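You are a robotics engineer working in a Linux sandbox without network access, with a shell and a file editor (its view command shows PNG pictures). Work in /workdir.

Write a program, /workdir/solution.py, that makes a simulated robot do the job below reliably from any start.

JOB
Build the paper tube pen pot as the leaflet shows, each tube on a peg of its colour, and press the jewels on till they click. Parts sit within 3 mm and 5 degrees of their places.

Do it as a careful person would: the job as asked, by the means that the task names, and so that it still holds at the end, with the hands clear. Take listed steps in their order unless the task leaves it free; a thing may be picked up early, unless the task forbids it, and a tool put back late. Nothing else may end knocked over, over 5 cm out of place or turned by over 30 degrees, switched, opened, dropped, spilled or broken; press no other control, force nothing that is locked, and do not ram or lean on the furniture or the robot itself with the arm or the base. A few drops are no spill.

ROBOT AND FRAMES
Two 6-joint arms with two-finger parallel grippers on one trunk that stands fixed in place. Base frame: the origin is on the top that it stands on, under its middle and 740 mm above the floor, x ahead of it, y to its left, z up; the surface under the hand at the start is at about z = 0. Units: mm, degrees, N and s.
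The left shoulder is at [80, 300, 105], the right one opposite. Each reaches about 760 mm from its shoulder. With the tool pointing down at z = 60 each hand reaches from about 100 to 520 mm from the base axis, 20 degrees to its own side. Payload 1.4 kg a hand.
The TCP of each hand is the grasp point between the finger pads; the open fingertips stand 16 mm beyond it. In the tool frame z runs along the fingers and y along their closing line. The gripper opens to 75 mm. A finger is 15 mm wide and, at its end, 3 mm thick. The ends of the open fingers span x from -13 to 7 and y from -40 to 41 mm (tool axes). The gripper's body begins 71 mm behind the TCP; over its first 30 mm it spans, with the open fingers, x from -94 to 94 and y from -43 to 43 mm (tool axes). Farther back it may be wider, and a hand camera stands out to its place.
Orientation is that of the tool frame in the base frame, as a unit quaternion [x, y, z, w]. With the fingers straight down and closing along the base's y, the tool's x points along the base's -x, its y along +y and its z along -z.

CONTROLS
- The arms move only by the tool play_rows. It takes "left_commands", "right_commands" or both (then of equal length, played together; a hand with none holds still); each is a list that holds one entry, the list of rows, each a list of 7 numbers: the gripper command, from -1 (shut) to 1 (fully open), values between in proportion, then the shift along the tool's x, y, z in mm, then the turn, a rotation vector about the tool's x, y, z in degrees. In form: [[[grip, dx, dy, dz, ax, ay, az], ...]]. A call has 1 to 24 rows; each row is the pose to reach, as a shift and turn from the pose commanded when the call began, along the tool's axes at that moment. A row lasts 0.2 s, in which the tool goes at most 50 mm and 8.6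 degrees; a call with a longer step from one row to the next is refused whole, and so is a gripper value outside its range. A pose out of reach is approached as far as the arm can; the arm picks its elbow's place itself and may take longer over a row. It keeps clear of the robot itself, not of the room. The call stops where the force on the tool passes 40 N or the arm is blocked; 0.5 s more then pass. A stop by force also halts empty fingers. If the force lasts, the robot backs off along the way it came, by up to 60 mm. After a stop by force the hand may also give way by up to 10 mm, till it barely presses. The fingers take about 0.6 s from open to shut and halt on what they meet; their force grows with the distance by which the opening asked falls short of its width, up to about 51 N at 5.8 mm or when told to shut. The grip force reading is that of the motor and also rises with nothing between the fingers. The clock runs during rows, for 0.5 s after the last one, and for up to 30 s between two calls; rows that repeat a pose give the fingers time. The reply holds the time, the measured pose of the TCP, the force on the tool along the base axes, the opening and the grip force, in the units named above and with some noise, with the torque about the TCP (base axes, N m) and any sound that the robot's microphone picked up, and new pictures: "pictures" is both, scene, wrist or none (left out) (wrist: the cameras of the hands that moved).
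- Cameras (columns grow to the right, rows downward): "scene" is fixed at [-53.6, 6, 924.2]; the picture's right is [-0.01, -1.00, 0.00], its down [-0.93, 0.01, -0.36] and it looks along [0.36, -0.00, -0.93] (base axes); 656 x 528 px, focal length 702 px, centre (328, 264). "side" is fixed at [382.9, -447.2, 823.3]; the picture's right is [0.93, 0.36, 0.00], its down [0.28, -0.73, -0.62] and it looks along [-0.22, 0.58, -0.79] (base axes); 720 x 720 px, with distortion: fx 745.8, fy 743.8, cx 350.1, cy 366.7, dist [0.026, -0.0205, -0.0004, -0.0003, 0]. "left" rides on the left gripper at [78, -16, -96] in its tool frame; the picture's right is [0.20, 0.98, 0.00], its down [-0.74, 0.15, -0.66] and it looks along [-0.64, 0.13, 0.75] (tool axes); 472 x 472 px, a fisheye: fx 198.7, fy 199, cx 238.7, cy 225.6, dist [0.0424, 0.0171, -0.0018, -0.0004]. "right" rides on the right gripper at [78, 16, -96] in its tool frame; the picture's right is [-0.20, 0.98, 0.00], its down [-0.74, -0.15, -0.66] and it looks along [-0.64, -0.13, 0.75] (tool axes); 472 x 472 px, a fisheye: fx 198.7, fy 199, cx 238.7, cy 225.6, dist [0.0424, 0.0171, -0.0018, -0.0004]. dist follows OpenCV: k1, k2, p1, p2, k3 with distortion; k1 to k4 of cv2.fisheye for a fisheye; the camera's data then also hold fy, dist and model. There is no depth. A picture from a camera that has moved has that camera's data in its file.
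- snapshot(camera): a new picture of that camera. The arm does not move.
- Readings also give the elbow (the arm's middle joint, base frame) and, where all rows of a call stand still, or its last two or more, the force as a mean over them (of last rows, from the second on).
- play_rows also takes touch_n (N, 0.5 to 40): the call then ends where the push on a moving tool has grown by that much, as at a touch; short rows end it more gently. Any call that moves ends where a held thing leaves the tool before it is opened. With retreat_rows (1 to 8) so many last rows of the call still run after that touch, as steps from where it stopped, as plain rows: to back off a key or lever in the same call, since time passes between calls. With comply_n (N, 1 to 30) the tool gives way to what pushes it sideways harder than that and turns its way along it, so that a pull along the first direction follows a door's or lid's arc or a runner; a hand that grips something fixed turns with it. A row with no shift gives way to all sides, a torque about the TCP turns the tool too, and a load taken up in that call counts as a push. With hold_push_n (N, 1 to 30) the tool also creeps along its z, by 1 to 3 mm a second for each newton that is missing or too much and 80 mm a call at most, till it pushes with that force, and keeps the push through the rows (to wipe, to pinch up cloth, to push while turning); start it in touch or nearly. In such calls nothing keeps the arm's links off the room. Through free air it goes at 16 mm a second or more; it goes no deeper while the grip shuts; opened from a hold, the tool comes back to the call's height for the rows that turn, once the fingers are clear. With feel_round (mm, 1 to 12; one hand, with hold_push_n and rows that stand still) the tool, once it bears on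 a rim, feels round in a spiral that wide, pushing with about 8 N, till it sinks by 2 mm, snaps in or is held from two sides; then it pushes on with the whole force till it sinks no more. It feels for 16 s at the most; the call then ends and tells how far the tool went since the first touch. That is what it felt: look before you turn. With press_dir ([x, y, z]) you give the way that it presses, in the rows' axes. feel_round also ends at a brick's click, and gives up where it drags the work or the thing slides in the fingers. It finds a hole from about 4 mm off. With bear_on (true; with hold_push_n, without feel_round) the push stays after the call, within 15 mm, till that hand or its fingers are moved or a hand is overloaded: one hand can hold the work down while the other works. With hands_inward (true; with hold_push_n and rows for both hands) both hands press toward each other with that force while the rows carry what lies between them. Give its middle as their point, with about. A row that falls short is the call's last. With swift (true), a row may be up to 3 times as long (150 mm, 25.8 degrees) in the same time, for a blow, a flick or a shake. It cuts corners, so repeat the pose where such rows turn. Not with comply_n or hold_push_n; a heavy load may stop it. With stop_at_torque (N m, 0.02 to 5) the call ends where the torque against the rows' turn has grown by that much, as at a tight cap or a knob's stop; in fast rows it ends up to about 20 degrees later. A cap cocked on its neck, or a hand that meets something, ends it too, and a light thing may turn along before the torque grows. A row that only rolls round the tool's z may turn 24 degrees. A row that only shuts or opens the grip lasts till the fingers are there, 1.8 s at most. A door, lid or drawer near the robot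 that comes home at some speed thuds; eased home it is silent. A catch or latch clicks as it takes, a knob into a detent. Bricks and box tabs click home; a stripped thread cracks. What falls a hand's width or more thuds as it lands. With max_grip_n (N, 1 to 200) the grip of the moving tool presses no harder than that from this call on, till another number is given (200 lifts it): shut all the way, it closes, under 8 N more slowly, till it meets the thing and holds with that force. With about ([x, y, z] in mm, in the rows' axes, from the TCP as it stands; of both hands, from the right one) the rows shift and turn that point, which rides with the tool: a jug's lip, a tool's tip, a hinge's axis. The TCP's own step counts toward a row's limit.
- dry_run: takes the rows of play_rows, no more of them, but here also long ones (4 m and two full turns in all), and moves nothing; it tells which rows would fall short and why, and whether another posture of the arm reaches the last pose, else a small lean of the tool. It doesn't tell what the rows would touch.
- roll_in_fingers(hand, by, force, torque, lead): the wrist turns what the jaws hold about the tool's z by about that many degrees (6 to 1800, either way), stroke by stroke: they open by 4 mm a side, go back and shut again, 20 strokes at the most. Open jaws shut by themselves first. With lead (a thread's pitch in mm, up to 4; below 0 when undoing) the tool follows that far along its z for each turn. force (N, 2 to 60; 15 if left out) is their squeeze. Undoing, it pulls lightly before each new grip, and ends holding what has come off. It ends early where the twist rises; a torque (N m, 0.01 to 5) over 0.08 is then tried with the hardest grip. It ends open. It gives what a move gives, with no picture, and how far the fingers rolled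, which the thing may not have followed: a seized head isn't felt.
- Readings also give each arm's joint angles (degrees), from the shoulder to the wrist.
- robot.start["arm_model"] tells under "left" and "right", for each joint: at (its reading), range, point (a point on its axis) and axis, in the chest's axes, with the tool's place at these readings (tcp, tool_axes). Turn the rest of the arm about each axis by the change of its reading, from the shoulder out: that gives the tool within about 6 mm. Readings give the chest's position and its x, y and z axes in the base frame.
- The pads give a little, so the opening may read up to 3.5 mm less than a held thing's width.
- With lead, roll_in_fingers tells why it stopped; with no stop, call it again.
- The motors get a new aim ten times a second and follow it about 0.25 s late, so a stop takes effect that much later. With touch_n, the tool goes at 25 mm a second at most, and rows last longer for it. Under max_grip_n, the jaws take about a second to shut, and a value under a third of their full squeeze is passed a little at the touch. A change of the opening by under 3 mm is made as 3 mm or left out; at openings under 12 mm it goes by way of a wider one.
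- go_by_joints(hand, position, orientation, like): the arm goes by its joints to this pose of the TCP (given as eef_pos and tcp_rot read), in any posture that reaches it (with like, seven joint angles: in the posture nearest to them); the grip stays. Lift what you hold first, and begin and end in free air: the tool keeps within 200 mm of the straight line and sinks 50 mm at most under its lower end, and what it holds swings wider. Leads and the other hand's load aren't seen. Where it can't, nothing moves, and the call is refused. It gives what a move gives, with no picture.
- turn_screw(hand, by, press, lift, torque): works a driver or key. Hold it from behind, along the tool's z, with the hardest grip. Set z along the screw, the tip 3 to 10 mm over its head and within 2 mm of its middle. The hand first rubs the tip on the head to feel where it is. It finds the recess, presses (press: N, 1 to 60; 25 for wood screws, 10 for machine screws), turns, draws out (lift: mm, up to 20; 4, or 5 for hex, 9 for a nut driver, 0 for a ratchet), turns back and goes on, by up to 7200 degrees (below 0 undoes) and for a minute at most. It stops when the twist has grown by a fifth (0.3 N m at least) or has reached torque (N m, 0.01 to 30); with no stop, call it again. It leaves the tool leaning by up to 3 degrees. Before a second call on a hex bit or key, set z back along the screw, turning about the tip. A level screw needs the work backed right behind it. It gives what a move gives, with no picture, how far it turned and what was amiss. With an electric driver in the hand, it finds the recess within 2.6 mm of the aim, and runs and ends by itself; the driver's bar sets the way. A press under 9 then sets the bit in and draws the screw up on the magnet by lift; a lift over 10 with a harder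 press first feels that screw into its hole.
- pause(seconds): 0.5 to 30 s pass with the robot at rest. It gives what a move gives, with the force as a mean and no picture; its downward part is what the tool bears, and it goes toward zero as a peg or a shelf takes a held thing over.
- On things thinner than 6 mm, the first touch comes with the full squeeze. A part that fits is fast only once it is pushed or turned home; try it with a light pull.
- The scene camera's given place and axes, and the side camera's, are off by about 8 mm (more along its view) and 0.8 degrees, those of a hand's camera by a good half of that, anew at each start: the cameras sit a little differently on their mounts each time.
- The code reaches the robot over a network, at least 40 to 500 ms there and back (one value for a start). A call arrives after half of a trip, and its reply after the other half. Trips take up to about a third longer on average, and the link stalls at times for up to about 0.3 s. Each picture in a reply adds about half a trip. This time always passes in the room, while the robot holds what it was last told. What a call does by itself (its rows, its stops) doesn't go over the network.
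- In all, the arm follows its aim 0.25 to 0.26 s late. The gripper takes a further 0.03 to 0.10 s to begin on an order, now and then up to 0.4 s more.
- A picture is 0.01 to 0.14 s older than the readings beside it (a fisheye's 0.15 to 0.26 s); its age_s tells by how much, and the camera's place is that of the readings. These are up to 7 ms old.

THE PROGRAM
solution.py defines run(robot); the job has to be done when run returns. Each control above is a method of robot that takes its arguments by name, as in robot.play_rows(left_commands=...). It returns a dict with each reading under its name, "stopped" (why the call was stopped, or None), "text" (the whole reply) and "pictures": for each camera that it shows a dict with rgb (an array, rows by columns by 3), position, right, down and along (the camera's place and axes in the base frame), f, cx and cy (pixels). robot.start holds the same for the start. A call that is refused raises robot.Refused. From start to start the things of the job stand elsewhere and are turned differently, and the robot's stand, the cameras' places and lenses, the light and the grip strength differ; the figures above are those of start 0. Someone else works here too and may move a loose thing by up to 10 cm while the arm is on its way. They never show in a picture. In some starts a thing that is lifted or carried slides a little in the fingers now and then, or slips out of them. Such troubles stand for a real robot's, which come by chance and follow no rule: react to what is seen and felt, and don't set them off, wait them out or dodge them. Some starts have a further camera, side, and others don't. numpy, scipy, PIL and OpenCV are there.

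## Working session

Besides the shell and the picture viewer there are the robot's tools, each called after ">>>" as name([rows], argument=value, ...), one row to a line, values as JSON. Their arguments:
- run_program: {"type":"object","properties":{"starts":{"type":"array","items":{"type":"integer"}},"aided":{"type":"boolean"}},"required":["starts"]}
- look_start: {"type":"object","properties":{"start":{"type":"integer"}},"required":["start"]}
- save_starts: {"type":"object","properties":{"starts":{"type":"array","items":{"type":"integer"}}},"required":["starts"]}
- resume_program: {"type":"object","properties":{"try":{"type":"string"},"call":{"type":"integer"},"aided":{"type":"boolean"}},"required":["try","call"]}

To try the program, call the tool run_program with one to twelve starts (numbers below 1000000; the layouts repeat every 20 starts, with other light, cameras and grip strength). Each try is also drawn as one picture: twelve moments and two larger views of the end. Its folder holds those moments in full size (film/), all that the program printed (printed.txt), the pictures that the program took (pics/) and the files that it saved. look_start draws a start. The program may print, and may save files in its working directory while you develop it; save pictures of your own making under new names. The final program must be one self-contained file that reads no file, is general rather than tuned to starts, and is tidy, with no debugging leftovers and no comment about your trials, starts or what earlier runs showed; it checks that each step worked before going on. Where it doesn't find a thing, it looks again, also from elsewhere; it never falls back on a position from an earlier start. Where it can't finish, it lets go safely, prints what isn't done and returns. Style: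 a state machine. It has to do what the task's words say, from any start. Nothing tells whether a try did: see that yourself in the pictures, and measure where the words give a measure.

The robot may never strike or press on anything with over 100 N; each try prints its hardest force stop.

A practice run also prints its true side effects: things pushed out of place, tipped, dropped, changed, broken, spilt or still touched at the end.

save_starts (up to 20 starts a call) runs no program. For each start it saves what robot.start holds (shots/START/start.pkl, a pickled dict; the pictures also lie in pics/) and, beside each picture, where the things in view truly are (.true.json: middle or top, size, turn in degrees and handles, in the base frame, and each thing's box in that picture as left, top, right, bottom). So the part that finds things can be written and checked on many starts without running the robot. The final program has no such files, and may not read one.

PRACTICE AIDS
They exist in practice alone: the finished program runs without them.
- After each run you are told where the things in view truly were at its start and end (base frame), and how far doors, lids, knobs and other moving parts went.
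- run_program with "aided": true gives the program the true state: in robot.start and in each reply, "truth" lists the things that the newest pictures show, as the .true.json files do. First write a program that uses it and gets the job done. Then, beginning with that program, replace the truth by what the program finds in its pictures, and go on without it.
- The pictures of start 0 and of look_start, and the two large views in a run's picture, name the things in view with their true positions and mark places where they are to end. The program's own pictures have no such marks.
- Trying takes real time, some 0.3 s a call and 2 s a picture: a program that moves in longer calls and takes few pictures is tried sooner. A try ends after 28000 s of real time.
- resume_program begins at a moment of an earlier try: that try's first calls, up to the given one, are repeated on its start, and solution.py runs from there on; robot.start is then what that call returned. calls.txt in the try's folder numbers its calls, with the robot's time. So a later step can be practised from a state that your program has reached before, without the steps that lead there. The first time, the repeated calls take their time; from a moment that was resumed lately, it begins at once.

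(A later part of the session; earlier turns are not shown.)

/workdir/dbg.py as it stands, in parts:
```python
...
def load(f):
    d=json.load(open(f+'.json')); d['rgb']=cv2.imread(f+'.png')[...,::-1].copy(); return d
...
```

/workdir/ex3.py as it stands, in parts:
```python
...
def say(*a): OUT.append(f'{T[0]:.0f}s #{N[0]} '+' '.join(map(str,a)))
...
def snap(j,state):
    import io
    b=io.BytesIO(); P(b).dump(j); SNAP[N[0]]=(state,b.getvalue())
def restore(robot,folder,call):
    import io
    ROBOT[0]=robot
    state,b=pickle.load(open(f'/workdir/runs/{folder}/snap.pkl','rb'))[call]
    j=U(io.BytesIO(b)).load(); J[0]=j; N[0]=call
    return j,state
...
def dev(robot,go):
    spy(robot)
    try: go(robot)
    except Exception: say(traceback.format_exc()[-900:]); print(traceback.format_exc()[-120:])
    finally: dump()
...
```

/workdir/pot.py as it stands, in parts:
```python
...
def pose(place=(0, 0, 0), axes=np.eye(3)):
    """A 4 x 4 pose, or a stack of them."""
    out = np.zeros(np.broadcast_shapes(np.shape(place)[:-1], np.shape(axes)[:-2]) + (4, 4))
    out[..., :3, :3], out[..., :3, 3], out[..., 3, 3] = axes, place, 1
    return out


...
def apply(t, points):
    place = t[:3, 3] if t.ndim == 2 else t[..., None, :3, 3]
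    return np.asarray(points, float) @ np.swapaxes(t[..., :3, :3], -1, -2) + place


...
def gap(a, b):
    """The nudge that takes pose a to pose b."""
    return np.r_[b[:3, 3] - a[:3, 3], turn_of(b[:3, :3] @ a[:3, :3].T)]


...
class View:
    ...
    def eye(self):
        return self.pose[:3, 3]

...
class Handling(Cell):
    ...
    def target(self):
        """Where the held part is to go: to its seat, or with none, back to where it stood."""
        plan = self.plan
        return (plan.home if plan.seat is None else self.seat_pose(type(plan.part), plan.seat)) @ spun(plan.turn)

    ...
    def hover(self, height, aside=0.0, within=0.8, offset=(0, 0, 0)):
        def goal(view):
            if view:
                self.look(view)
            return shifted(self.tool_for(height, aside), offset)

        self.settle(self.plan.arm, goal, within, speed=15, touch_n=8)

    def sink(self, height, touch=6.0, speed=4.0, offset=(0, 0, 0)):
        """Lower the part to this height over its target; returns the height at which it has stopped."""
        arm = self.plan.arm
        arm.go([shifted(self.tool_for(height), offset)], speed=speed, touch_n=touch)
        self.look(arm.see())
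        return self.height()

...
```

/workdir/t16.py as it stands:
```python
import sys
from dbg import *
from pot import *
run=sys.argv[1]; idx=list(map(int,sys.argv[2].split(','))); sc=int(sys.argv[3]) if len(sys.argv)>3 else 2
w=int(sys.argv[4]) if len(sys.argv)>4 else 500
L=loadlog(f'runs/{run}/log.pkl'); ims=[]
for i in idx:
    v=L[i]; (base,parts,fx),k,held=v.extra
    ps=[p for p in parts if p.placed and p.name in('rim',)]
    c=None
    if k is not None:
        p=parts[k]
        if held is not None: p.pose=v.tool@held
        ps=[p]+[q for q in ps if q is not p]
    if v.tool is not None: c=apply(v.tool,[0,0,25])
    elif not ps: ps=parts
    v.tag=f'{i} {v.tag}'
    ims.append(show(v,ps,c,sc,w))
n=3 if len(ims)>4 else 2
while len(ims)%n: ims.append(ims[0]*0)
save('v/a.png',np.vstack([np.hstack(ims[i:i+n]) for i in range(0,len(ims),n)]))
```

View /workdir/v/a.png

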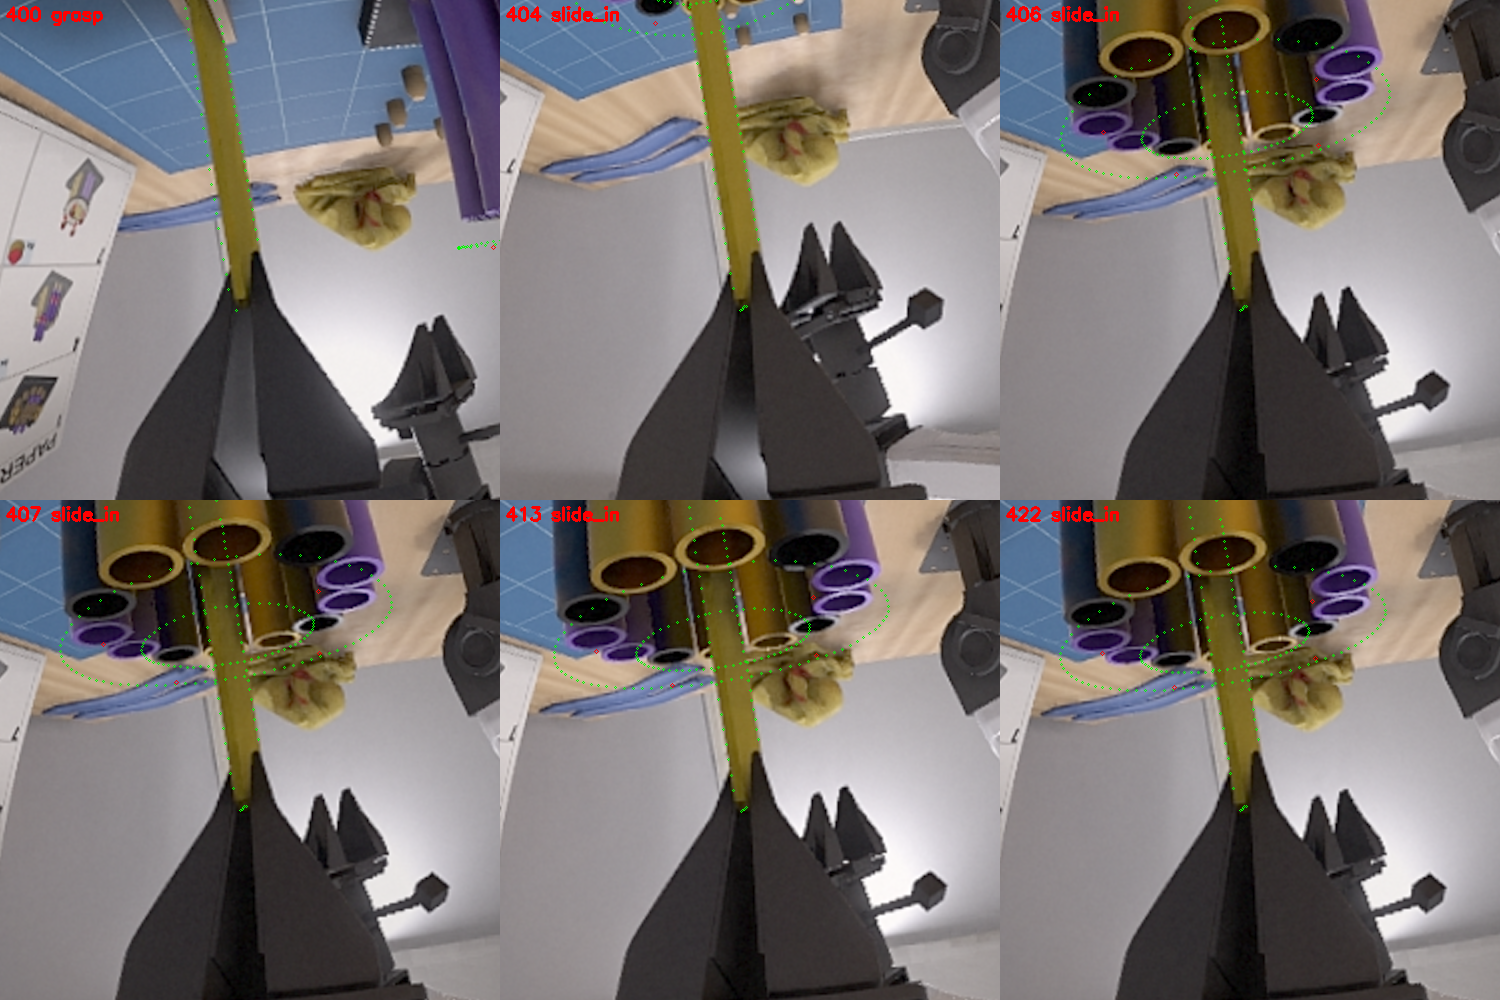

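```bash
cd /workdir && python3 t16.py 019_start68 328,335,347,353,354,355 2 600; python3 - <<'E'
import json,glob
f=sorted(glob.glob('shots/8/pics/*.true.json'))[0]
d=json.load(open(f)); print(d.keys()); print(d['things'][:2]); print([t for t in d['things'] if 'div' in t['name']])
E
```

```text
dict_keys(['time_s', 'things'])
[{'name': 'gold paper tube', 'centre': [254.0, 315.0, 53.0], 'size': [20.0, 19.0, 90.0], 'yaw': -90.0, 'tilt': 0, 'foot_top_z': [8.0, 98.0], 'box': [276, -16, 370, 46]}, {'name': 'black paper tube', 'centre': [199.0, 262.0, 53.0], 'size': [20.0, 19.0, 90.0], 'yaw': -90.0, 'tilt': 0, 'foot_top_z': [8.0, 98.0]}]
[{'name': 'pot divider', 'centre': [359.0, 147.0, 68.0], 'size': [50.0, 3.0, 120.0], 'yaw': -90.0, 'tilt': 0, 'foot_top_z': [8.0, 128.0], 'box': [4, 78, 135, 146]}]
```

View /workdir/v/a.png

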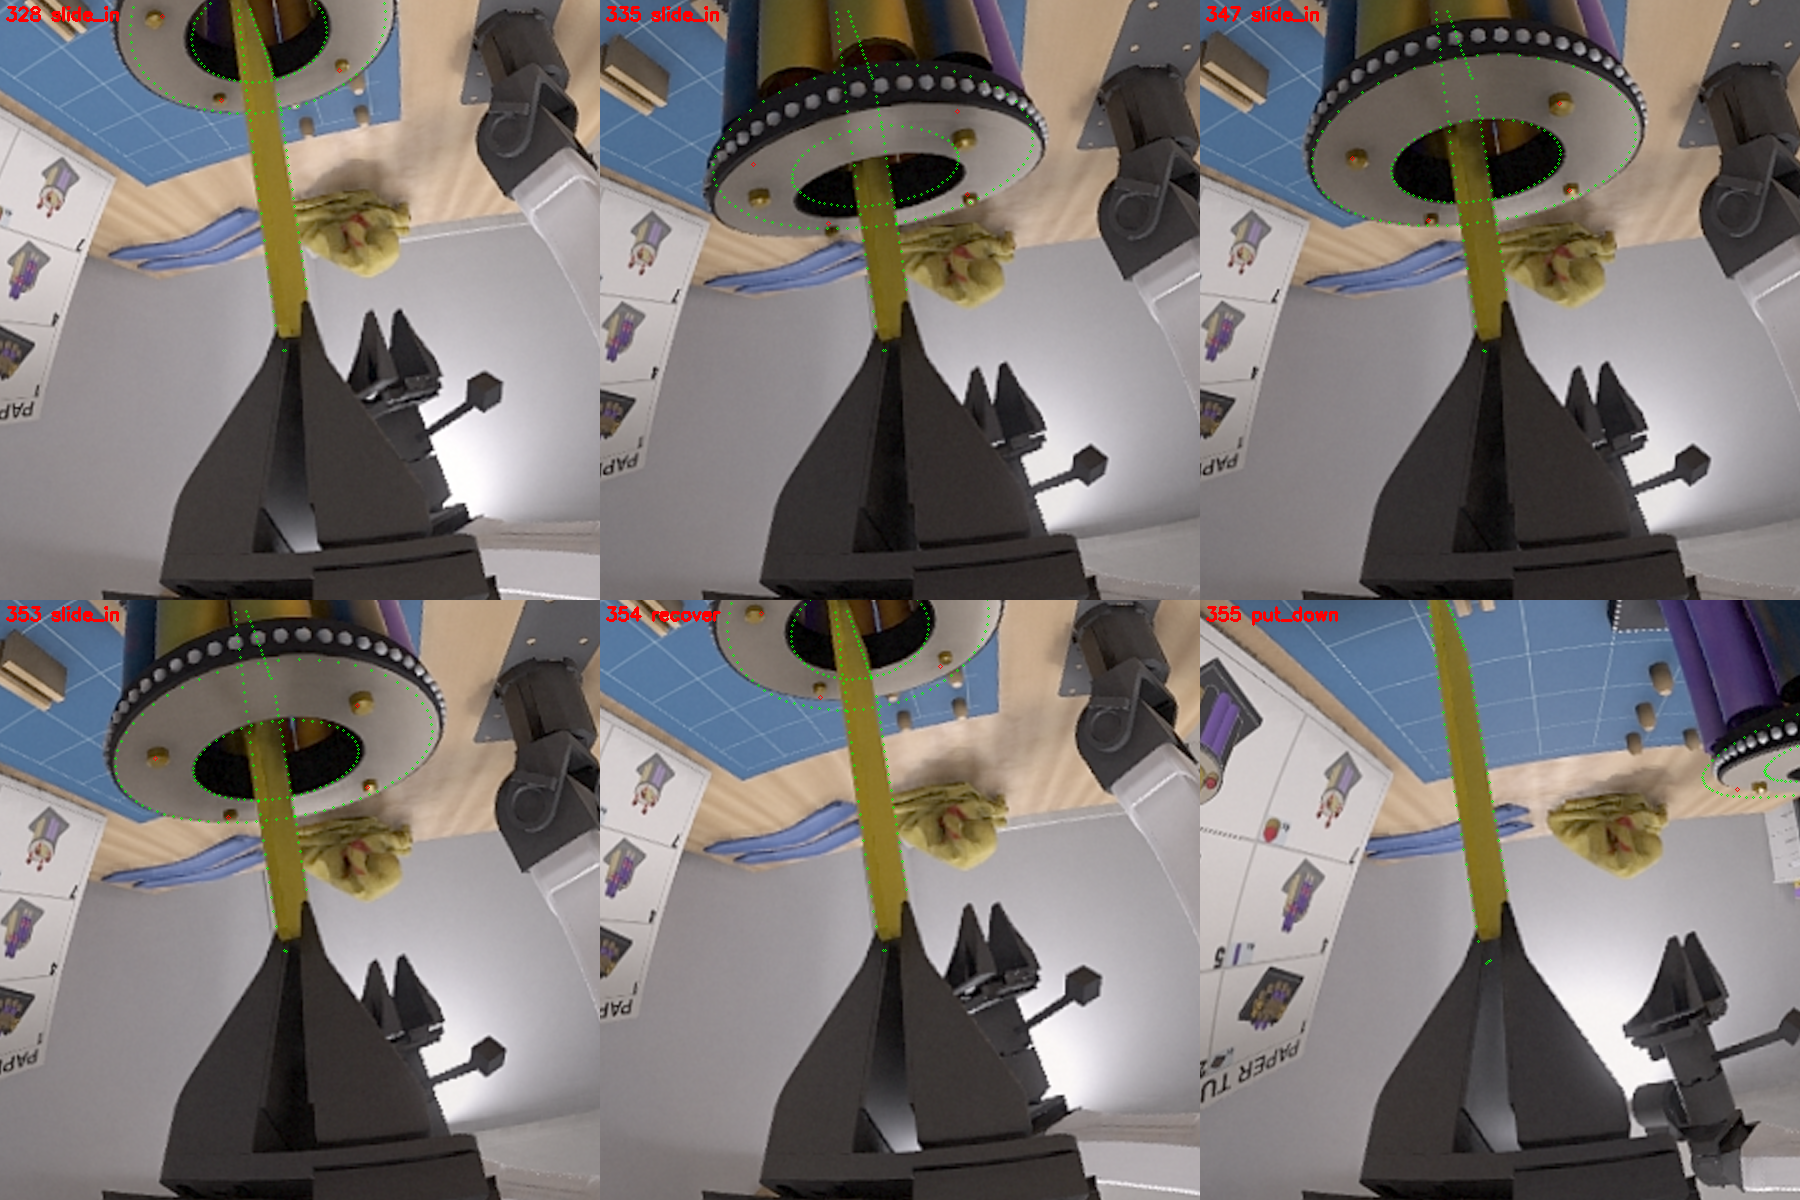

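```bash
cd /workdir && python3 - <<'E'
import pickle
S=pickle.load(open('runs/019_start68/snap.pkl','rb'))
print([(k,v[0]) for k,v in S.items() if k>300])
E
cat > solution.py <<'E'
import sys
sys.path.insert(0,'/workdir')
from ex3 import *
def go(robot):
    j,state=restore(robot,'019_start68',451)
    arm=j.plan.arm
    def tr():
        t=arm.reply.get('truth') or []
        t=t if isinstance(t,list) else t.get('things')
        tubes=np.array([x['centre'] for x in t if 'tube' in x['name']])
        say('   TRUE',[ (x['centre'],x['yaw'],x['tilt']) for x in t if 'divider' in x['name']],len(tubes),tubes.mean(0) if len(tubes) else '')
        p=j.plan.part; say('   MODEL mid',apply(p.pose,[0,0,60])-j.base.spot,'gap',gap(j.target(),p.pose),'base',gap(np.eye(4),j.base.pose))
    j.hover(106); tr()
    j.sink(38,10,5); tr()
    for u in (0,2,-2,4,-4):
        off=u*j.base.pose[:3,0]
        j.hover(37,offset=off); tr()
        h=j.sink(22,4,3,off); say('PROBE',u,h); tr()
def run(robot):
    dev(robot,go)
E
```

```text
[(305, 'choose'), (310, 'carry'), (311, 'lay_on'), (315, 'recover'), (316, 'carry'), (317, 'lay_on'), (328, 'choose'), (336, 'carry'), (337, 'slide_in'), (367, 'recover'), (368, 'carry'), (369, 'slide_in'), (395, 'recover'), (402, 'choose'), (408, 'carry'), (409, 'carry'), (410, 'recover'), (411, 'carry'), (412, 'slide_in'), (434, 'recover'), (442, 'choose'), (450, 'carry'), (451, 'slide_in'), (471, 'recover'), (472, 'carry'), (473, 'slide_in'), (492, 'recover'), (493, 'carry'), (494, 'slide_in'), (513, 'recover'), (519, 'choose'), (525, 'carry'), (526, 'slide_in'), (546, 'recover'), (547, 'carry'), (548, 'slide_in'), (572, 'finish')]
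```

>>> resume_program(try="019_start68", call=451, aided=true)

```text
start 68: the program ran to its end; ended at 1058 s after 19 calls; force stops 0; side effects: pp divider is still touched; picture: runs/021_start68/film.png
truly, at the start (base frame, mm): gold paper tube middle [254.0, 315.0, 53.0], turned -90.0 degrees; black paper tube middle [199.0, 262.0, 53.0], turned -90.0 degrees; purple paper tube middle [199.0, -21.0, 53.0], turned -90.0 degrees; purple paper tube middle [254.0, 368.0, 53.0], turned -90.0 degrees; black paper tube middle [254.0, -21.0, 53.0], turned -90.0 degrees; gold paper tube middle [199.0, 368.0, 53.0], turned -90.0 degrees; gold paper tube middle [199.0, 32.0, 53.0], turned -90.0 degrees; black paper tube middle [199.0, -74.0, 53.0], turned -90.0 degrees; purple paper tube middle [254.0, -74.0, 53.0], turned -90.0 degrees; purple paper tube middle [199.0, 315.0, 53.0], turned -90.0 degrees; black paper tube middle [254.0, 262.0, 53.0], turned -90.0 degrees; gold paper tube middle [254.0, 32.0, 53.0], turned -90.0 degrees; glitter rim middle [383.0, 313.0, 20.0], turned 135.0 degrees; pot divider middle [359.0, 147.0, 68.0], turned -90.0 degrees; red jewel middle [434.0, -36.0, 16.0], turned -140.0 degrees; red jewel middle [323.0, 79.0, 16.0], turned 85.0 degrees
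truly, at the end (base frame, mm): gold paper tube middle [248.0, 186.0, 67.0], turned -124.0 degrees; black paper tube middle [209.0, 176.0, 67.0], turned -119.0 degrees; purple paper tube middle [199.0, 157.0, 67.0], turned -107.0 degrees; purple paper tube middle [276.0, 157.0, 67.0], turned 179.0 degrees; black paper tube middle [209.0, 118.0, 67.0], turned -68.0 degrees; gold paper tube middle [248.0, 108.0, 67.0], turned -157.0 degrees; gold paper tube middle [226.0, 186.0, 67.0], turned -32.0 degrees; black paper tube middle [266.0, 118.0, 67.0], turned -31.0 degrees; purple paper tube middle [199.0, 137.0, 67.0], turned -89.0 degrees; purple paper tube middle [276.0, 136.0, 67.0], turned 179.0 degrees; black paper tube middle [266.0, 176.0, 67.0], turned -118.0 degrees; gold paper tube middle [227.0, 108.0, 67.0], turned -147.0 degrees; glitter rim middle [101.0, 117.0, 12.0], turned -179.0 degrees; pot divider middle [235.0, 153.0, 113.0], turned -93.0 degrees; red jewel middle [434.0, -36.0, 16.0], turned -140.0 degrees; red jewel middle [323.0, 79.0, 16.0], turned 85.0 degrees
```

```bash
cd /workdir && cut -c1-220 runs/021_start68/out.txt
```

```text
1030s #452     watch v0 d=[ 0.  0.  0. -0. -0. -0.] gain=0.01 op=2.3 off=[ -1.2  -0.2 105.6] tilt=0.2 F=[0.5, 1.1, 0.0]
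1031s #453     watch v1 d=[ 0. -0.  0.  0. -0.  0.] gain=0.00 op=2.3 off=[ -0.6  -0.4 105.5] tilt=0.2 F=[0.5, 0.4, -0.6]
1032s #454     watch v2 d=[-0.3  0.   0.4 -0.1 -0.2 -0.2] gain=0.00 op=2.3 off=[  0.5   1.  105.2] tilt=0.5 F=[-0.8, -0.3, -0.1]
1032s #454    TRUE [([240.0, 154.0, 187.0], -93.0, 0)] 12 [237.4 146.8  67. ]
1032s #454    MODEL mid [  0.1   0.6 179.2] gap [  0.5   1.  105.2   0.4  -0.4   0.2] base [-1.  -0.8  8.   0.   0.  -4. ]
1036s #455     watch v3 d=[ 0.3 -0.  -0.4  0.1  0.2  0.2] gain=0.02 op=2.3 off=[ 0.3 -0.4 38.1] tilt=0.2 F=[-0.3, -0.7, 0.3]
1036s #455    TRUE [([239.0, 153.0, 120.0], -93.0, 0)] 12 [237.4 146.8  67. ]
1036s #455    MODEL mid [  0.1  -0.3 112.1] gap [ 0.3 -0.4 38.1 -0.  -0.2 -0.1] base [-1.  -0.8  8.   0.   0.  -4. ]
1037s #456     watch v4 d=[0. 0. 0. 0. 0. 0.] gain=0.00 op=2.3 off=[-0.2 -0.3 36.2] tilt=0.3 F=[-0.9, -0.5, -1.7]
1037s #456    TRUE [([239.0, 153.0, 118.0], -93.0, 0)] 12 [237.4 146.8  67. ]
1037s #456    MODEL mid [ -0.1   0.  110.2] gap [-0.2 -0.3 36.2 -0.3  0.1  0.1] base [-1.  -0.8  8.   0.   0.  -4. ]
1039s #457    TEXT ["stopped in row 5 (right hand): the force on the tool changed by as much as was asked; the commanded pose now lies on the row's line, as far along as t"] [-0.4, -1.0, -1.0]
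1039s #457     watch v5 d=[-0.  0.  0. -0. -0. -0.] gain=0.05 op=2.3 off=[-0.2 -0.1 30.9] tilt=0.2 F=[-0.4, -1.0, -1.0]
1039s #457 PROBE 0 30.900610598355836
1039s #457    TRUE [([239.0, 153.0, 113.0], -93.0, 0)] 12 [237.4 146.9  67. ]
1039s #457    MODEL mid [  0.   -0.1 104.9] gap [-0.2 -0.1 30.9 -0.   0.2 -0. ] base [-1.  -0.8  8.   0.   0.  -4. ]
1040s #458     watch v6 d=[-0.   0.3 -0.4 -0.1  0.2 -0. ] gain=0.03 op=2.3 off=[ 0.9 -0.4 34.6] tilt=0.2 F=[-0.3, 0.2, 0.0]
1042s #459     watch v7 d=[ 0.  -0.3  0.4  0.1 -0.2  0. ] gain=0.00 op=2.3 off=[ 2.8  0.1 38.1] tilt=0.1 F=[0.5, 0.5, 0.2]
1043s #460     watch v8 d=[ 0. -0. -0.  0.  0. -0.] gain=0.04 op=2.3 off=[ 2.1 -0.4 37.1] tilt=0.0 F=[-0.4, 0.1, 0.9]
1043s #460    TRUE [([241.0, 152.0, 119.0], -93.0, 0)] 12 [237.4 146.9  67. ]
1043s #460    MODEL mid [  2.1  -0.4 111.1] gap [ 2.1 -0.4 37.1  0.  -0.  -0. ] base [-1.  -0.8  8.   0.   0.  -4. ]
1045s #461    TEXT ["stopped in row 6 (right hand): the force on the tool changed by as much as was asked; the commanded pose now lies on the row's line, as far along as t"] [-0.4, -1.0, -0.3]
1045s #461     watch v9 d=[-0.1  0.4 -0.3 -0.1  0.1  0. ] gain=0.00 op=2.3 off=[ 2.3  1.4 31.3] tilt=0.6 F=[-0.4, -1.0, -0.3]
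1045s #461 PROBE 2 31.275275415386798
1045s #461    TRUE [([241.0, 153.0, 113.0], -93.0, 0)] 12 [237.4 147.   67. ]
1045s #461    MODEL mid [  2.2   0.8 105.3] gap [ 2.3  1.4 31.3  0.6 -0.2  0. ] base [-1.  -0.8  8.   0.   0.  -4. ]
1046s #462     watch v10 d=[ 0.2 -0.3 -0.3  0.   0.2 -0.2] gain=0.01 op=2.3 off=[-0.5 -2.5 34.9] tilt=0.5 F=[-0.3, -0.3, -0.3]
1047s #463     watch v11 d=[-0.1  0.3 -0.  -0.2 -0.   0.1] gain=0.02 op=2.3 off=[-2.3 -0.4 37.7] tilt=0.4 F=[-0.7, 0.1, -0.4]
1047s #463    TRUE [([237.0, 152.0, 119.0], -93.0, 1)] 12 [237.4 146.9  67. ]
1047s #463    MODEL mid [ -2.1  -0.1 111.7] gap [-2.3 -0.4 37.7 -0.3  0.1  0.3] base [-1.  -0.8  8.   0.   0.  -4. ]
1049s #464    TEXT ["stopped in row 4 (right hand): the force on the tool changed by as much as was asked; the commanded pose now lies on the row's line, as far along as t"] [0.5, 0.2, 0.1]
1049s #464     watch v12 d=[-0.  -0.   0.1  0.1 -0.   0. ] gain=0.00 op=2.3 off=[-2.6 -0.8 29.7] tilt=0.3 F=[0.5, 0.2, 0.1]
1049s #464 PROBE -2 29.68659311389545
1049s #464    TRUE [([237.0, 152.0, 111.0], -93.0, 1)] 12 [237.4 146.9  67. ]
1049s #464    MODEL mid [ -2.4  -0.5 103.7] gap [-2.6 -0.8 29.7 -0.3  0.1 -0.2] base [-1.  -0.8  8.   0.   0.  -4. ]
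1050s #465     watch v13 d=[ 0.  -0.2 -0.   0.1  0.  -0. ] gain=0.01 op=2.3 off=[ 2.7 -0.1 37.2] tilt=0.4 F=[0.3, -0.1, 0.7]
1051s #466     watch v14 d=[ 0.  -0.  -0.1  0.   0.1 -0. ] gain=0.00 op=2.3 off=[ 3.7 -0.4 38.1] tilt=0.1 F=[-1.2, -0.6, -0.4]
1051s #466    TRUE [([243.0, 152.0, 120.0], -93.0, 1)] 12 [237.4 146.9  67. ]
1051s #466    MODEL mid [  3.7  -0.4 112.1] gap [ 3.7 -0.4 38.1 -0.1  0.   0.2] base [-1.  -0.8  8.   0.   0.  -4. ]
1053s #467    TEXT ["stopped in row 5 (right hand): the force on the tool changed by as much as was asked; the commanded pose now lies on the row's line, as far along as t"] [-1.2, -1.0, -0.5]
1053s #467     watch v15 d=[ 0.  -0.1  0.7  0.2 -0.3  0.1] gain=0.01 op=2.3 off=[ 4.5  0.5 30. ] tilt=0.3 F=[-1.2, -1.0, -0.5]
1053s #467 PROBE 4 30.005693167254403
1053s #467    TRUE [([244.0, 152.0, 112.0], -93.0, 0)] 12 [237.4 146.9  67. ]
1053s #467    MODEL mid [  4.5   0.2 104. ] gap [ 4.5  0.5 30.   0.3  0.  -0.1] base [-1.  -0.8  8.   0.   0.  -4. ]
1054s #468     watch v16 d=[-0.   0.3 -0.6 -0.2  0.3 -0.1] gain=0.02 op=2.3 off=[-1.9 -0.2 35.7] tilt=0.1 F=[-0.5, 0.1, -1.4]
1056s #469     watch v17 d=[ 0.1 -0.5 -0.   0.3  0.  -0.1] gain=0.00 op=2.3 off=[-3.3 -0.1 37.9] tilt=0.5 F=[-0.7, -0.5, -0.6]
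1056s #469    TRUE [([235.0, 153.0, 120.0], -93.0, 1)] 12 [237.4 146.9  67. ]
1056s #469    MODEL mid [ -3.6   0.3 111.9] gap [-3.3 -0.1 37.9 -0.4 -0.3 -0.4] base [-1.  -0.8  8.   0.   0.  -4. ]
1058s #470    TEXT ["stopped in row 6 (right hand): the force on the tool changed by as much as was asked; the commanded pose now lies on the row's line, as far along as t"] [0.5, 0.2, 0.2]
1058s #470     watch v18 d=[-0.1  0.2  0.6 -0.1 -0.3  0.2] gain=0.00 op=2.3 off=[-3.9  2.3 30.7] tilt=0.6 F=[0.5, 0.2, 0.2]
1058s #470 PROBE -4 30.666476177539447
1058s #470    TRUE [([235.0, 153.0, 113.0], -93.0, 1)] 12 [237.4 146.9  67. ]
1058s #470    MODEL mid [ -4.    1.6 104.7] gap [-3.9  2.3 30.7  0.6 -0.1 -0.3] base [-1.  -0.8  8.   0.   0.  -4. ]
1058s #470 cpu 3
```

```bash
cd /workdir && cat > t24.py <<'E'
import sys,pickle,numpy as np
from pot import *
np.set_printoptions(suppress=True,linewidth=200,precision=1)
for run in sys.argv[1:]:
    L=pickle.load(open(f'runs/{run}/log.pkl','rb')); last=None; out=[]
    for i,l in enumerate(L):
        b=l[4][0]
        if b is None: continue
        g=gap(np.eye(4),b.pose)[[0,1,5]]
        if last is None or np.abs(g-last).max()>1e-3:
            k=l[5]; out.append(f'{i}{l[4][1][k].name[0] if k is not None else "-"}{g}'); last=g
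    print(run,' '.join(out)); print()
E
python3 t24.py 019_start68 019_start66 019_start61 019_start62 019_start64 019_start67 019_start70 019_start71
```

```text
019_start68 17t[-1.8 -0.   0.1] 24t[-1.6 -0.1  0.1] 37t[-1.5 -0.2  0.2] 49t[-1.6 -0.2  0.1] 61t[-1.5  0.2  0.1] 72t[-1.6 -0.2  0.1] 86t[-1.6 -0.1  0. ] 99t[-2.   0.1  0.1] 110t[-1.7 -0.3  0.2] 123t[-1.7 -0.   0.3] 134t[-1.6 -0.1  0.2] 154t[-1.8  0.  -0. ] 160t[-1.9  0.4 -0.1] 175-[-1.8  0.1  0. ] 184-[-1.9  0.1 -0. ] 193-[-2.   0.1  0. ] 201-[-1.9  0.  -0. ] 210-[-1.8  0.   0. ] 219-[-1.9  0.1  0. ] 228-[-2.   0.1  0.1] 237-[-1.7  0.1  0.1] 246t[-1.9  0.1  0. ] 252t[-1.7 -0.1  0.2] 268r[-2.   0.1  0. ] 274r[-1.5  0.   0.1] 279r[-2.   0.2  0. ] 296d[-1.  -0.8 -4. ]

019_start66 17t[-1.6 -0.   0. ] 24t[-1.6  0.2 -0.1] 35t[-1.8  0.  -0.1] 49t[-1.8 -0.3  0.3] 61t[-1.6 -0.2 -0.2] 74t[-1.8  0.3  0. ] 89t[-1.8 -0.3  0.2] 101t[-2.  -0.3 -0.1] 112t[-1.8 -0.3  0.1] 124t[-2.2  0.5 -0.1] 135t[-2.1  0.3  0.1] 147t[-2.1  0.4 -0.1] 160t[-2.3  0.4  0. ] 163t[-2.2  0.  -0.1] 176r[-1.6  0.   0.3] 192d[-1.6  0.   0.6] 211j[-1.5 -0.2  0.2] 232j[-1.7 -0.   0.1] 240j[-1.8 -0.1 -0.2] 275j[-1.8 -0.  -0.1] 295j[-1.6  0.   0.1] 304j[-1.5  0.3  0.3]

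019_start61 17t[-1.7  0.   0.1] 23t[-1.6  0.2 -0. ] 35t[-2.  -0.  -0.1] 48t[-2.  -0.3  0.3] 61t[-1.8  0.   0.2] 74t[-1.6 -0.2  0.2] 87t[-1.7 -0.1  0.2] 98t[-1.8 -0.4  0.2] 109t[-1.8  0.  -0.2] 124t[-1.7 -0.1  0.2] 137t[-1.7 -0.1  0. ] 150t[-1.8  0.4  0.1] 162t[-1.7  0.1  0.1] 174r[-1.6 -0.   0.1] 196d[-1.5 -0.   0.6] 213j[-2.1  0.   0.5] 234j[-2.3  0.1  0.2] 259j[-2.1  0.3  0.2] 272j[-2.3  0.3  0.3]

019_start62 17t[-1.7 -0.1  0.1] 23t[-1.9  0.1 -0.1] 37t[-1.9 -0.1 -0. ] 50t[-1.2 -0.5 -0.1] 63t[-1.8  0.1  0. ] 75t[-1.5 -0.3  0.1] 89t[-2.  -0.   0.1] 100t[-1.9 -0.3  0.3] 112t[-1.9 -0.  -0. ] 128t[-1.8 -0.1  0.2] 141t[-1.8 -0.2  0.1] 152t[-1.8  0.3 -0. ] 165t[-1.9  0.4  0.2] 177r[-1.6 -0.   0.2] 192d[-1.7 -0.   0.3] 206j[-1.6  0.3  0.1] 224j[-1.5 -0.1  0.2] 238j[-1.7  0.2  0.3] 250j[-2.  -0.3  0. ]

019_start64 17t[-1.8  0.   0.1] 24t[-1.8  0.1 -0.1] 38t[-1.9  0.4 -0. ] 52t[-1.9  0.1 -0.1] 67t[-2.2 -0.1  0.1] 80t[-1.7  0.2  0.1] 94t[-2.1  0.2  0. ] 107t[-1.8  0.3 -0.1] 121t[-1.9 -0.3  0.3] 134t[-1.9 -0.2  0.3] 148t[-1.7 -0.1  0.1] 161t[-1.8  0.4 -0.4] 175t[-1.9  0.3 -0. ] 188r[-1.6 -0.   0.2] 207d[-1.7  0.1  0.3] 221j[-1.6 -0.1  0.1] 234j[-1.7  0.   0.3] 264j[-1.8 -0.2  0.1] 284j[-2.   0.3  0.2]

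019_start67 17t[-1.9  0.1  0. ] 24t[-1.6  0.1 -0.1] 37t[-2.1  0.2 -0.1] 51t[-2.   0.2 -0.1] 64t[-1.5 -0.4  0.2] 78t[-1.6 -0.1  0.2] 91t[-1.6  0.   0.2] 107t[-1.8 -0.2  0.3] 118t[-1.7 -0.  -0.1] 130t[-1.5 -0.1  0.3] 142t[-1.8 -0.2  0.2] 157t[-2.   0.2  0.2] 172t[-1.5  0.2  0. ] 187r[-1.7  0.1  0. ] 203d[-2.3  0.1 -0.1] 226j[-2.  0. -0.] 237j[-1.9  0.4 -0. ] 258j[-2.   0.2  0.1] 270j[-1.9  0.3  0. ] 283j[-2.1  0.3  0.1]

019_start70 17t[-1.7 -0.   0.1] 23t[-1.6 -0.1  0.1] 40t[-1.5 -0.3  0.2] 52t[-1.8 -0.4  0.2] 65t[-1.6  0.1  0.1] 78t[-1.5 -0.1  0.2] 91t[-1.7 -0.1  0.1] 104t[-1.9  0.1  0.1] 117t[-1.8 -0.3  0.1] 131t[-1.6 -0.1  0.1] 143t[-1.7  0.   0.3] 156t[-1.8  0.4  0.4] 168t[-1.8  0.4 -0. ] 180r[-1.6  0.2  0.2] 195d[-1.8  0.2  0.3] 213j[-1.6  0.1  0.2] 228j[-1.9 -0.2 -0.1] 256j[-1.7 -0.  -0. ] 289j[-1.4  0.3  0.4]

019_start71 17t[-1.7  0.   0. ] 23t[-1.7  0.2 -0. ] 34t[-1.8 -0.2  0.1] 46t[-2.  -0.1 -0.1] 62t[-1.9 -0.3  0.1] 74t[-1.8  0.3  0. ] 86t[-1.9  0.1  0. ] 98t[-2.  -0.2  0.1] 110t[-1.9 -0.2  0. ] 125t[-2.1  0.5 -0.1] 137t[-1.9  0.   0.1] 153t[-2.2  0.  -0. ] 164t[-2.2  0.   0.1] 177r[-1.5  0.1  0.3] 193d[-1.7  0.1  0.5] 206j[-1.5 -0.1  0.3] 224j[-1.9 -0.1 -0. ] 238j[-0.9  0.4  0.3] 294j[-1.5  0.2  0. ]
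```

```bash
cd /workdir && sed -n '172,214p' runs/019_start68/out.txt | cut -c1-170; python3 t16.py 019_start68 290,292,293,294,295,297 2 640
```

```text
830s #330 CHOOSE right  divider at [120.3   0.2] cost 3.0 rel 34 pitch 46
844s #336     watch v294 d=[ 0.  0.  0. -0.  0. -0.] gain=0.00 op=2.3 off=[-0.2 -0.6 53.2] tilt=0.1 F=[0.5, 1.0, 0.6]
848s #337     watch v295 d=[ 2.1 -0.2 -2.  -0.2  1.3 -0.1] gain=0.01 op=2.1 off=[ -0.8  -6.5 111.5] tilt=1.4 F=[0.2, -1.5, -0.1]
848s #337   carry seat 0 turn 0.0
849s #338     watch v296 d=[-0.1 -0.   0.1  0.  -0.1  0. ] gain=0.01 op=2.1 off=[  1.6   0.2 104.8] tilt=0.3 F=[0.2, 0.3, 0.0]
850s #339     watch v297 d=[ 0.  -0.1 -0.1  0.   0.1 -0.1] gain=0.00 op=2.1 off=[ -0.7   1.7 106.8] tilt=0.3 F=[1.7, 1.3, -0.2]
851s #340     watch v298 d=[ 0.   0.1  0.1 -0.  -0.   0.1] gain=0.00 op=2.1 off=[ -1.7  -0.4 104.7] tilt=0.5 F=[0.7, 0.8, 0.7]
853s #341     watch v299 d=[-0.1 -0.   0.1  0.  -0.  -0.1] gain=0.00 op=2.1 off=[  0.7   0.7 107.1] tilt=0.2 F=[-0.3, -0.1, -0.3]
854s #342     watch v300 d=[ 0.1 -0.   0.   0.   0.   0. ] gain=0.00 op=2.1 off=[  0.   -0.6 105.2] tilt=0.2 F=[0.2, 0.8, 0.7]
858s #343     watch v301 d=[-1.7 -0.4  1.5  0.1 -1.  -0.2] gain=0.02 op=2.1 off=[ 1.1  2.2 38.3] tilt=0.8 F=[-0.1, 0.5, 0.3]
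859s #344     watch v302 d=[ 0. -0. -0. -0.  0. -0.] gain=0.00 op=2.1 off=[ 0.1  1.7 36.2] tilt=0.5 F=[1.1, 0.3, 0.2]
860s #345     watch v303 d=[-0.1  0.1  0.1 -0.  -0.1  0.1] gain=0.02 op=2.1 off=[ 0.1  1.8 36.3] tilt=0.4 F=[-0.7, 0.6, 0.7]
861s #346     watch v304 d=[ 0.  -0.1 -0.   0.1  0.  -0. ] gain=0.00 op=2.1 off=[ 0.6  0.9 36.2] tilt=0.2 F=[0.6, 0.1, 0.8]
862s #347     watch v305 d=[ 0.   0.1 -0.1 -0.2  0.  -0.1] gain=0.01 op=2.1 off=[ 0.8  1.  36.2] tilt=0.3 F=[0.0, -0.7, 1.5]
864s #348     watch v306 d=[-0.1  0.   0.1 -0.  -0.1  0.1] gain=0.00 op=2.1 off=[ 0.7  1.1 36.3] tilt=0.4 F=[-1.6, -2.2, 0.2]
865s #349    TEXT ["stopped in row 2 (right hand): the force on the tool changed by as much as was asked; the commanded pose now lies on the row's line, as far along as t
865s #349     watch v307 d=[ 0.  -0.1 -0.   0.1  0.   0. ] gain=0.00 op=2.1 off=[ 1.5  2.8 37.8] tilt=0.8 F=[-1.2, -1.0, -0.3]
866s #350     watch v308 d=[-0.   0.1  0.1 -0.1 -0.  -0. ] gain=0.03 op=2.1 off=[ 0.8  1.5 36.3] tilt=0.3 F=[-0.3, -0.4, 2.0]
867s #351     watch v309 d=[ 0. -0. -0.  0.  0.  0.] gain=0.00 op=2.1 off=[ 0.7  1.6 36.2] tilt=0.4 F=[0.1, 0.0, 3.4]
868s #352     watch v310 d=[ 0. -0. -0. -0.  0. -0.] gain=0.04 op=2.1 off=[ 0.8  1.5 36.5] tilt=0.2 F=[0.8, -0.6, 2.0]
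870s #353     watch v311 d=[-0.   0.1  0.  -0.  -0.   0. ] gain=0.00 op=2.1 off=[ 0.7  1.7 36.3] tilt=0.5 F=[-0.6, 1.0, 4.8]
871s #354     watch v312 d=[ 0.  -0.1  0.   0.1 -0.   0. ] gain=0.00 op=2.1 off=[ 0.9  1.8 36.2] tilt=0.4 F=[0.5, -1.3, 1.7]
872s #355    TEXT ["stopped in row 2 (right hand): the force on the tool changed by as much as was asked; the commanded pose now lies on the row's line, as far along as t
872s #355     watch v313 d=[-0.1  0.2  0.1 -0.1 -0.   0.1] gain=0.02 op=2.1 off=[ 2.1  4.3 38.1] tilt=1.2 F=[-0.7, -0.4, -1.1]
873s #356     watch v314 d=[ 0.   0.  -0.1 -0.   0.  -0. ] gain=0.00 op=2.1 off=[ 1.1  2.6 36.5] tilt=0.2 F=[-0.4, -1.2, 2.3]
874s #357     watch v315 d=[ 0.1 -0.1 -0.   0.1  0.  -0. ] gain=0.01 op=2.1 off=[ 1.2  2.7 36.5] tilt=0.3 F=[0.7, -1.2, 2.7]
876s #358     watch v316 d=[ 0.  -0.  -0.1  0.   0.   0. ] gain=0.01 op=2.1 off=[ 1.3  3.  36.3] tilt=0.3 F=[0.5, -1.0, 5.1]
877s #359     watch v317 d=[ 0.  -0.1 -0.   0.   0.  -0. ] gain=0.00 op=2.1 off=[ 1.4  3.3 36.3] tilt=0.2 F=[0.3, -1.2, 6.2]
878s #360     watch v318 d=[-0.   0.1  0.1 -0.  -0.   0. ] gain=0.00 op=2.1 off=[ 1.4  3.9 36.1] tilt=0.5 F=[-0.4, -1.7, 8.2]
879s #361    TEXT ["stopped in row 3 (right hand): the force on the tool changed by as much as was asked; the commanded pose now lies on the row's line, as far along as t
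879s #361     watch v319 d=[ 0.  -0.  -0.1  0.   0.  -0. ] gain=0.05 op=2.1 off=[ 3.6  9.9 37.8] tilt=2.0 F=[-0.7, -1.4, -0.3]
881s #362     watch v320 d=[ 0.2 -0.6 -0.2  0.2  0.1 -0.2] gain=0.00 op=2.1 off=[ 1.6  2.6 37.2] tilt=1.0 F=[-0.4, 0.7, 1.3]
882s #363     watch v321 d=[-0.1  0.   0.1  0.  -0.   0. ] gain=0.00 op=2.1 off=[ 0.8  1.1 37.3] tilt=0.6 F=[-0.2, 1.7, 1.2]
883s #364     watch v322 d=[-0.  -0.  -0.1  0.   0.   0. ] gain=0.04 op=2.1 off=[ 0.8  1.1 37. ] tilt=0.8 F=[0.0, 2.1, 2.8]
884s #365     watch v323 d=[ 0.  -0.1  0.1 -0.1 -0.1 -0.1] gain=0.05 op=2.1 off=[ 0.8  1.2 36.9] tilt=1.1 F=[0.3, 0.7, 0.2]
886s #366     watch v324 d=[ 0.  -0.  -0.1  0.1  0.   0. ] gain=0.06 op=2.1 off=[ 0.5  0.8 37.2] tilt=0.6 F=[0.0, 2.3, 2.7]
887s #367    TEXT ["stopped in row 3 (right hand): the force on the tool changed by as much as was asked; the commanded pose now lies on the row's line, as far along as t
887s #367     watch v325 d=[ 0.  -0.1  0.   0.1  0.  -0. ] gain=0.00 op=2.1 off=[ 2.9  5.5 40.3] tilt=1.8 F=[-0.9, -0.4, -0.2]
887s #367 TROUBLE in slide_in Trouble("the divider doesn't go in") v325
889s #368     watch v326 d=[ 0.4  1.2 -0.3 -0.4  0.1  0.5] gain=0.05 op=2.1 off=[ -0.    0.6 107. ] tilt=0.9 F=[-0.3, -0.8, -0.8]
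889s #368 STATE recover -> carry
890s #369     watch v327 d=[-0.1 -0.1  0.1  0.3 -0.   0.1] gain=0.04 op=2.1 off=[  2.7   0.7 111.2] tilt=0.5 F=[-0.2, -0.1, 0.0]
890s #369   carry seat 0 turn 0.0
```

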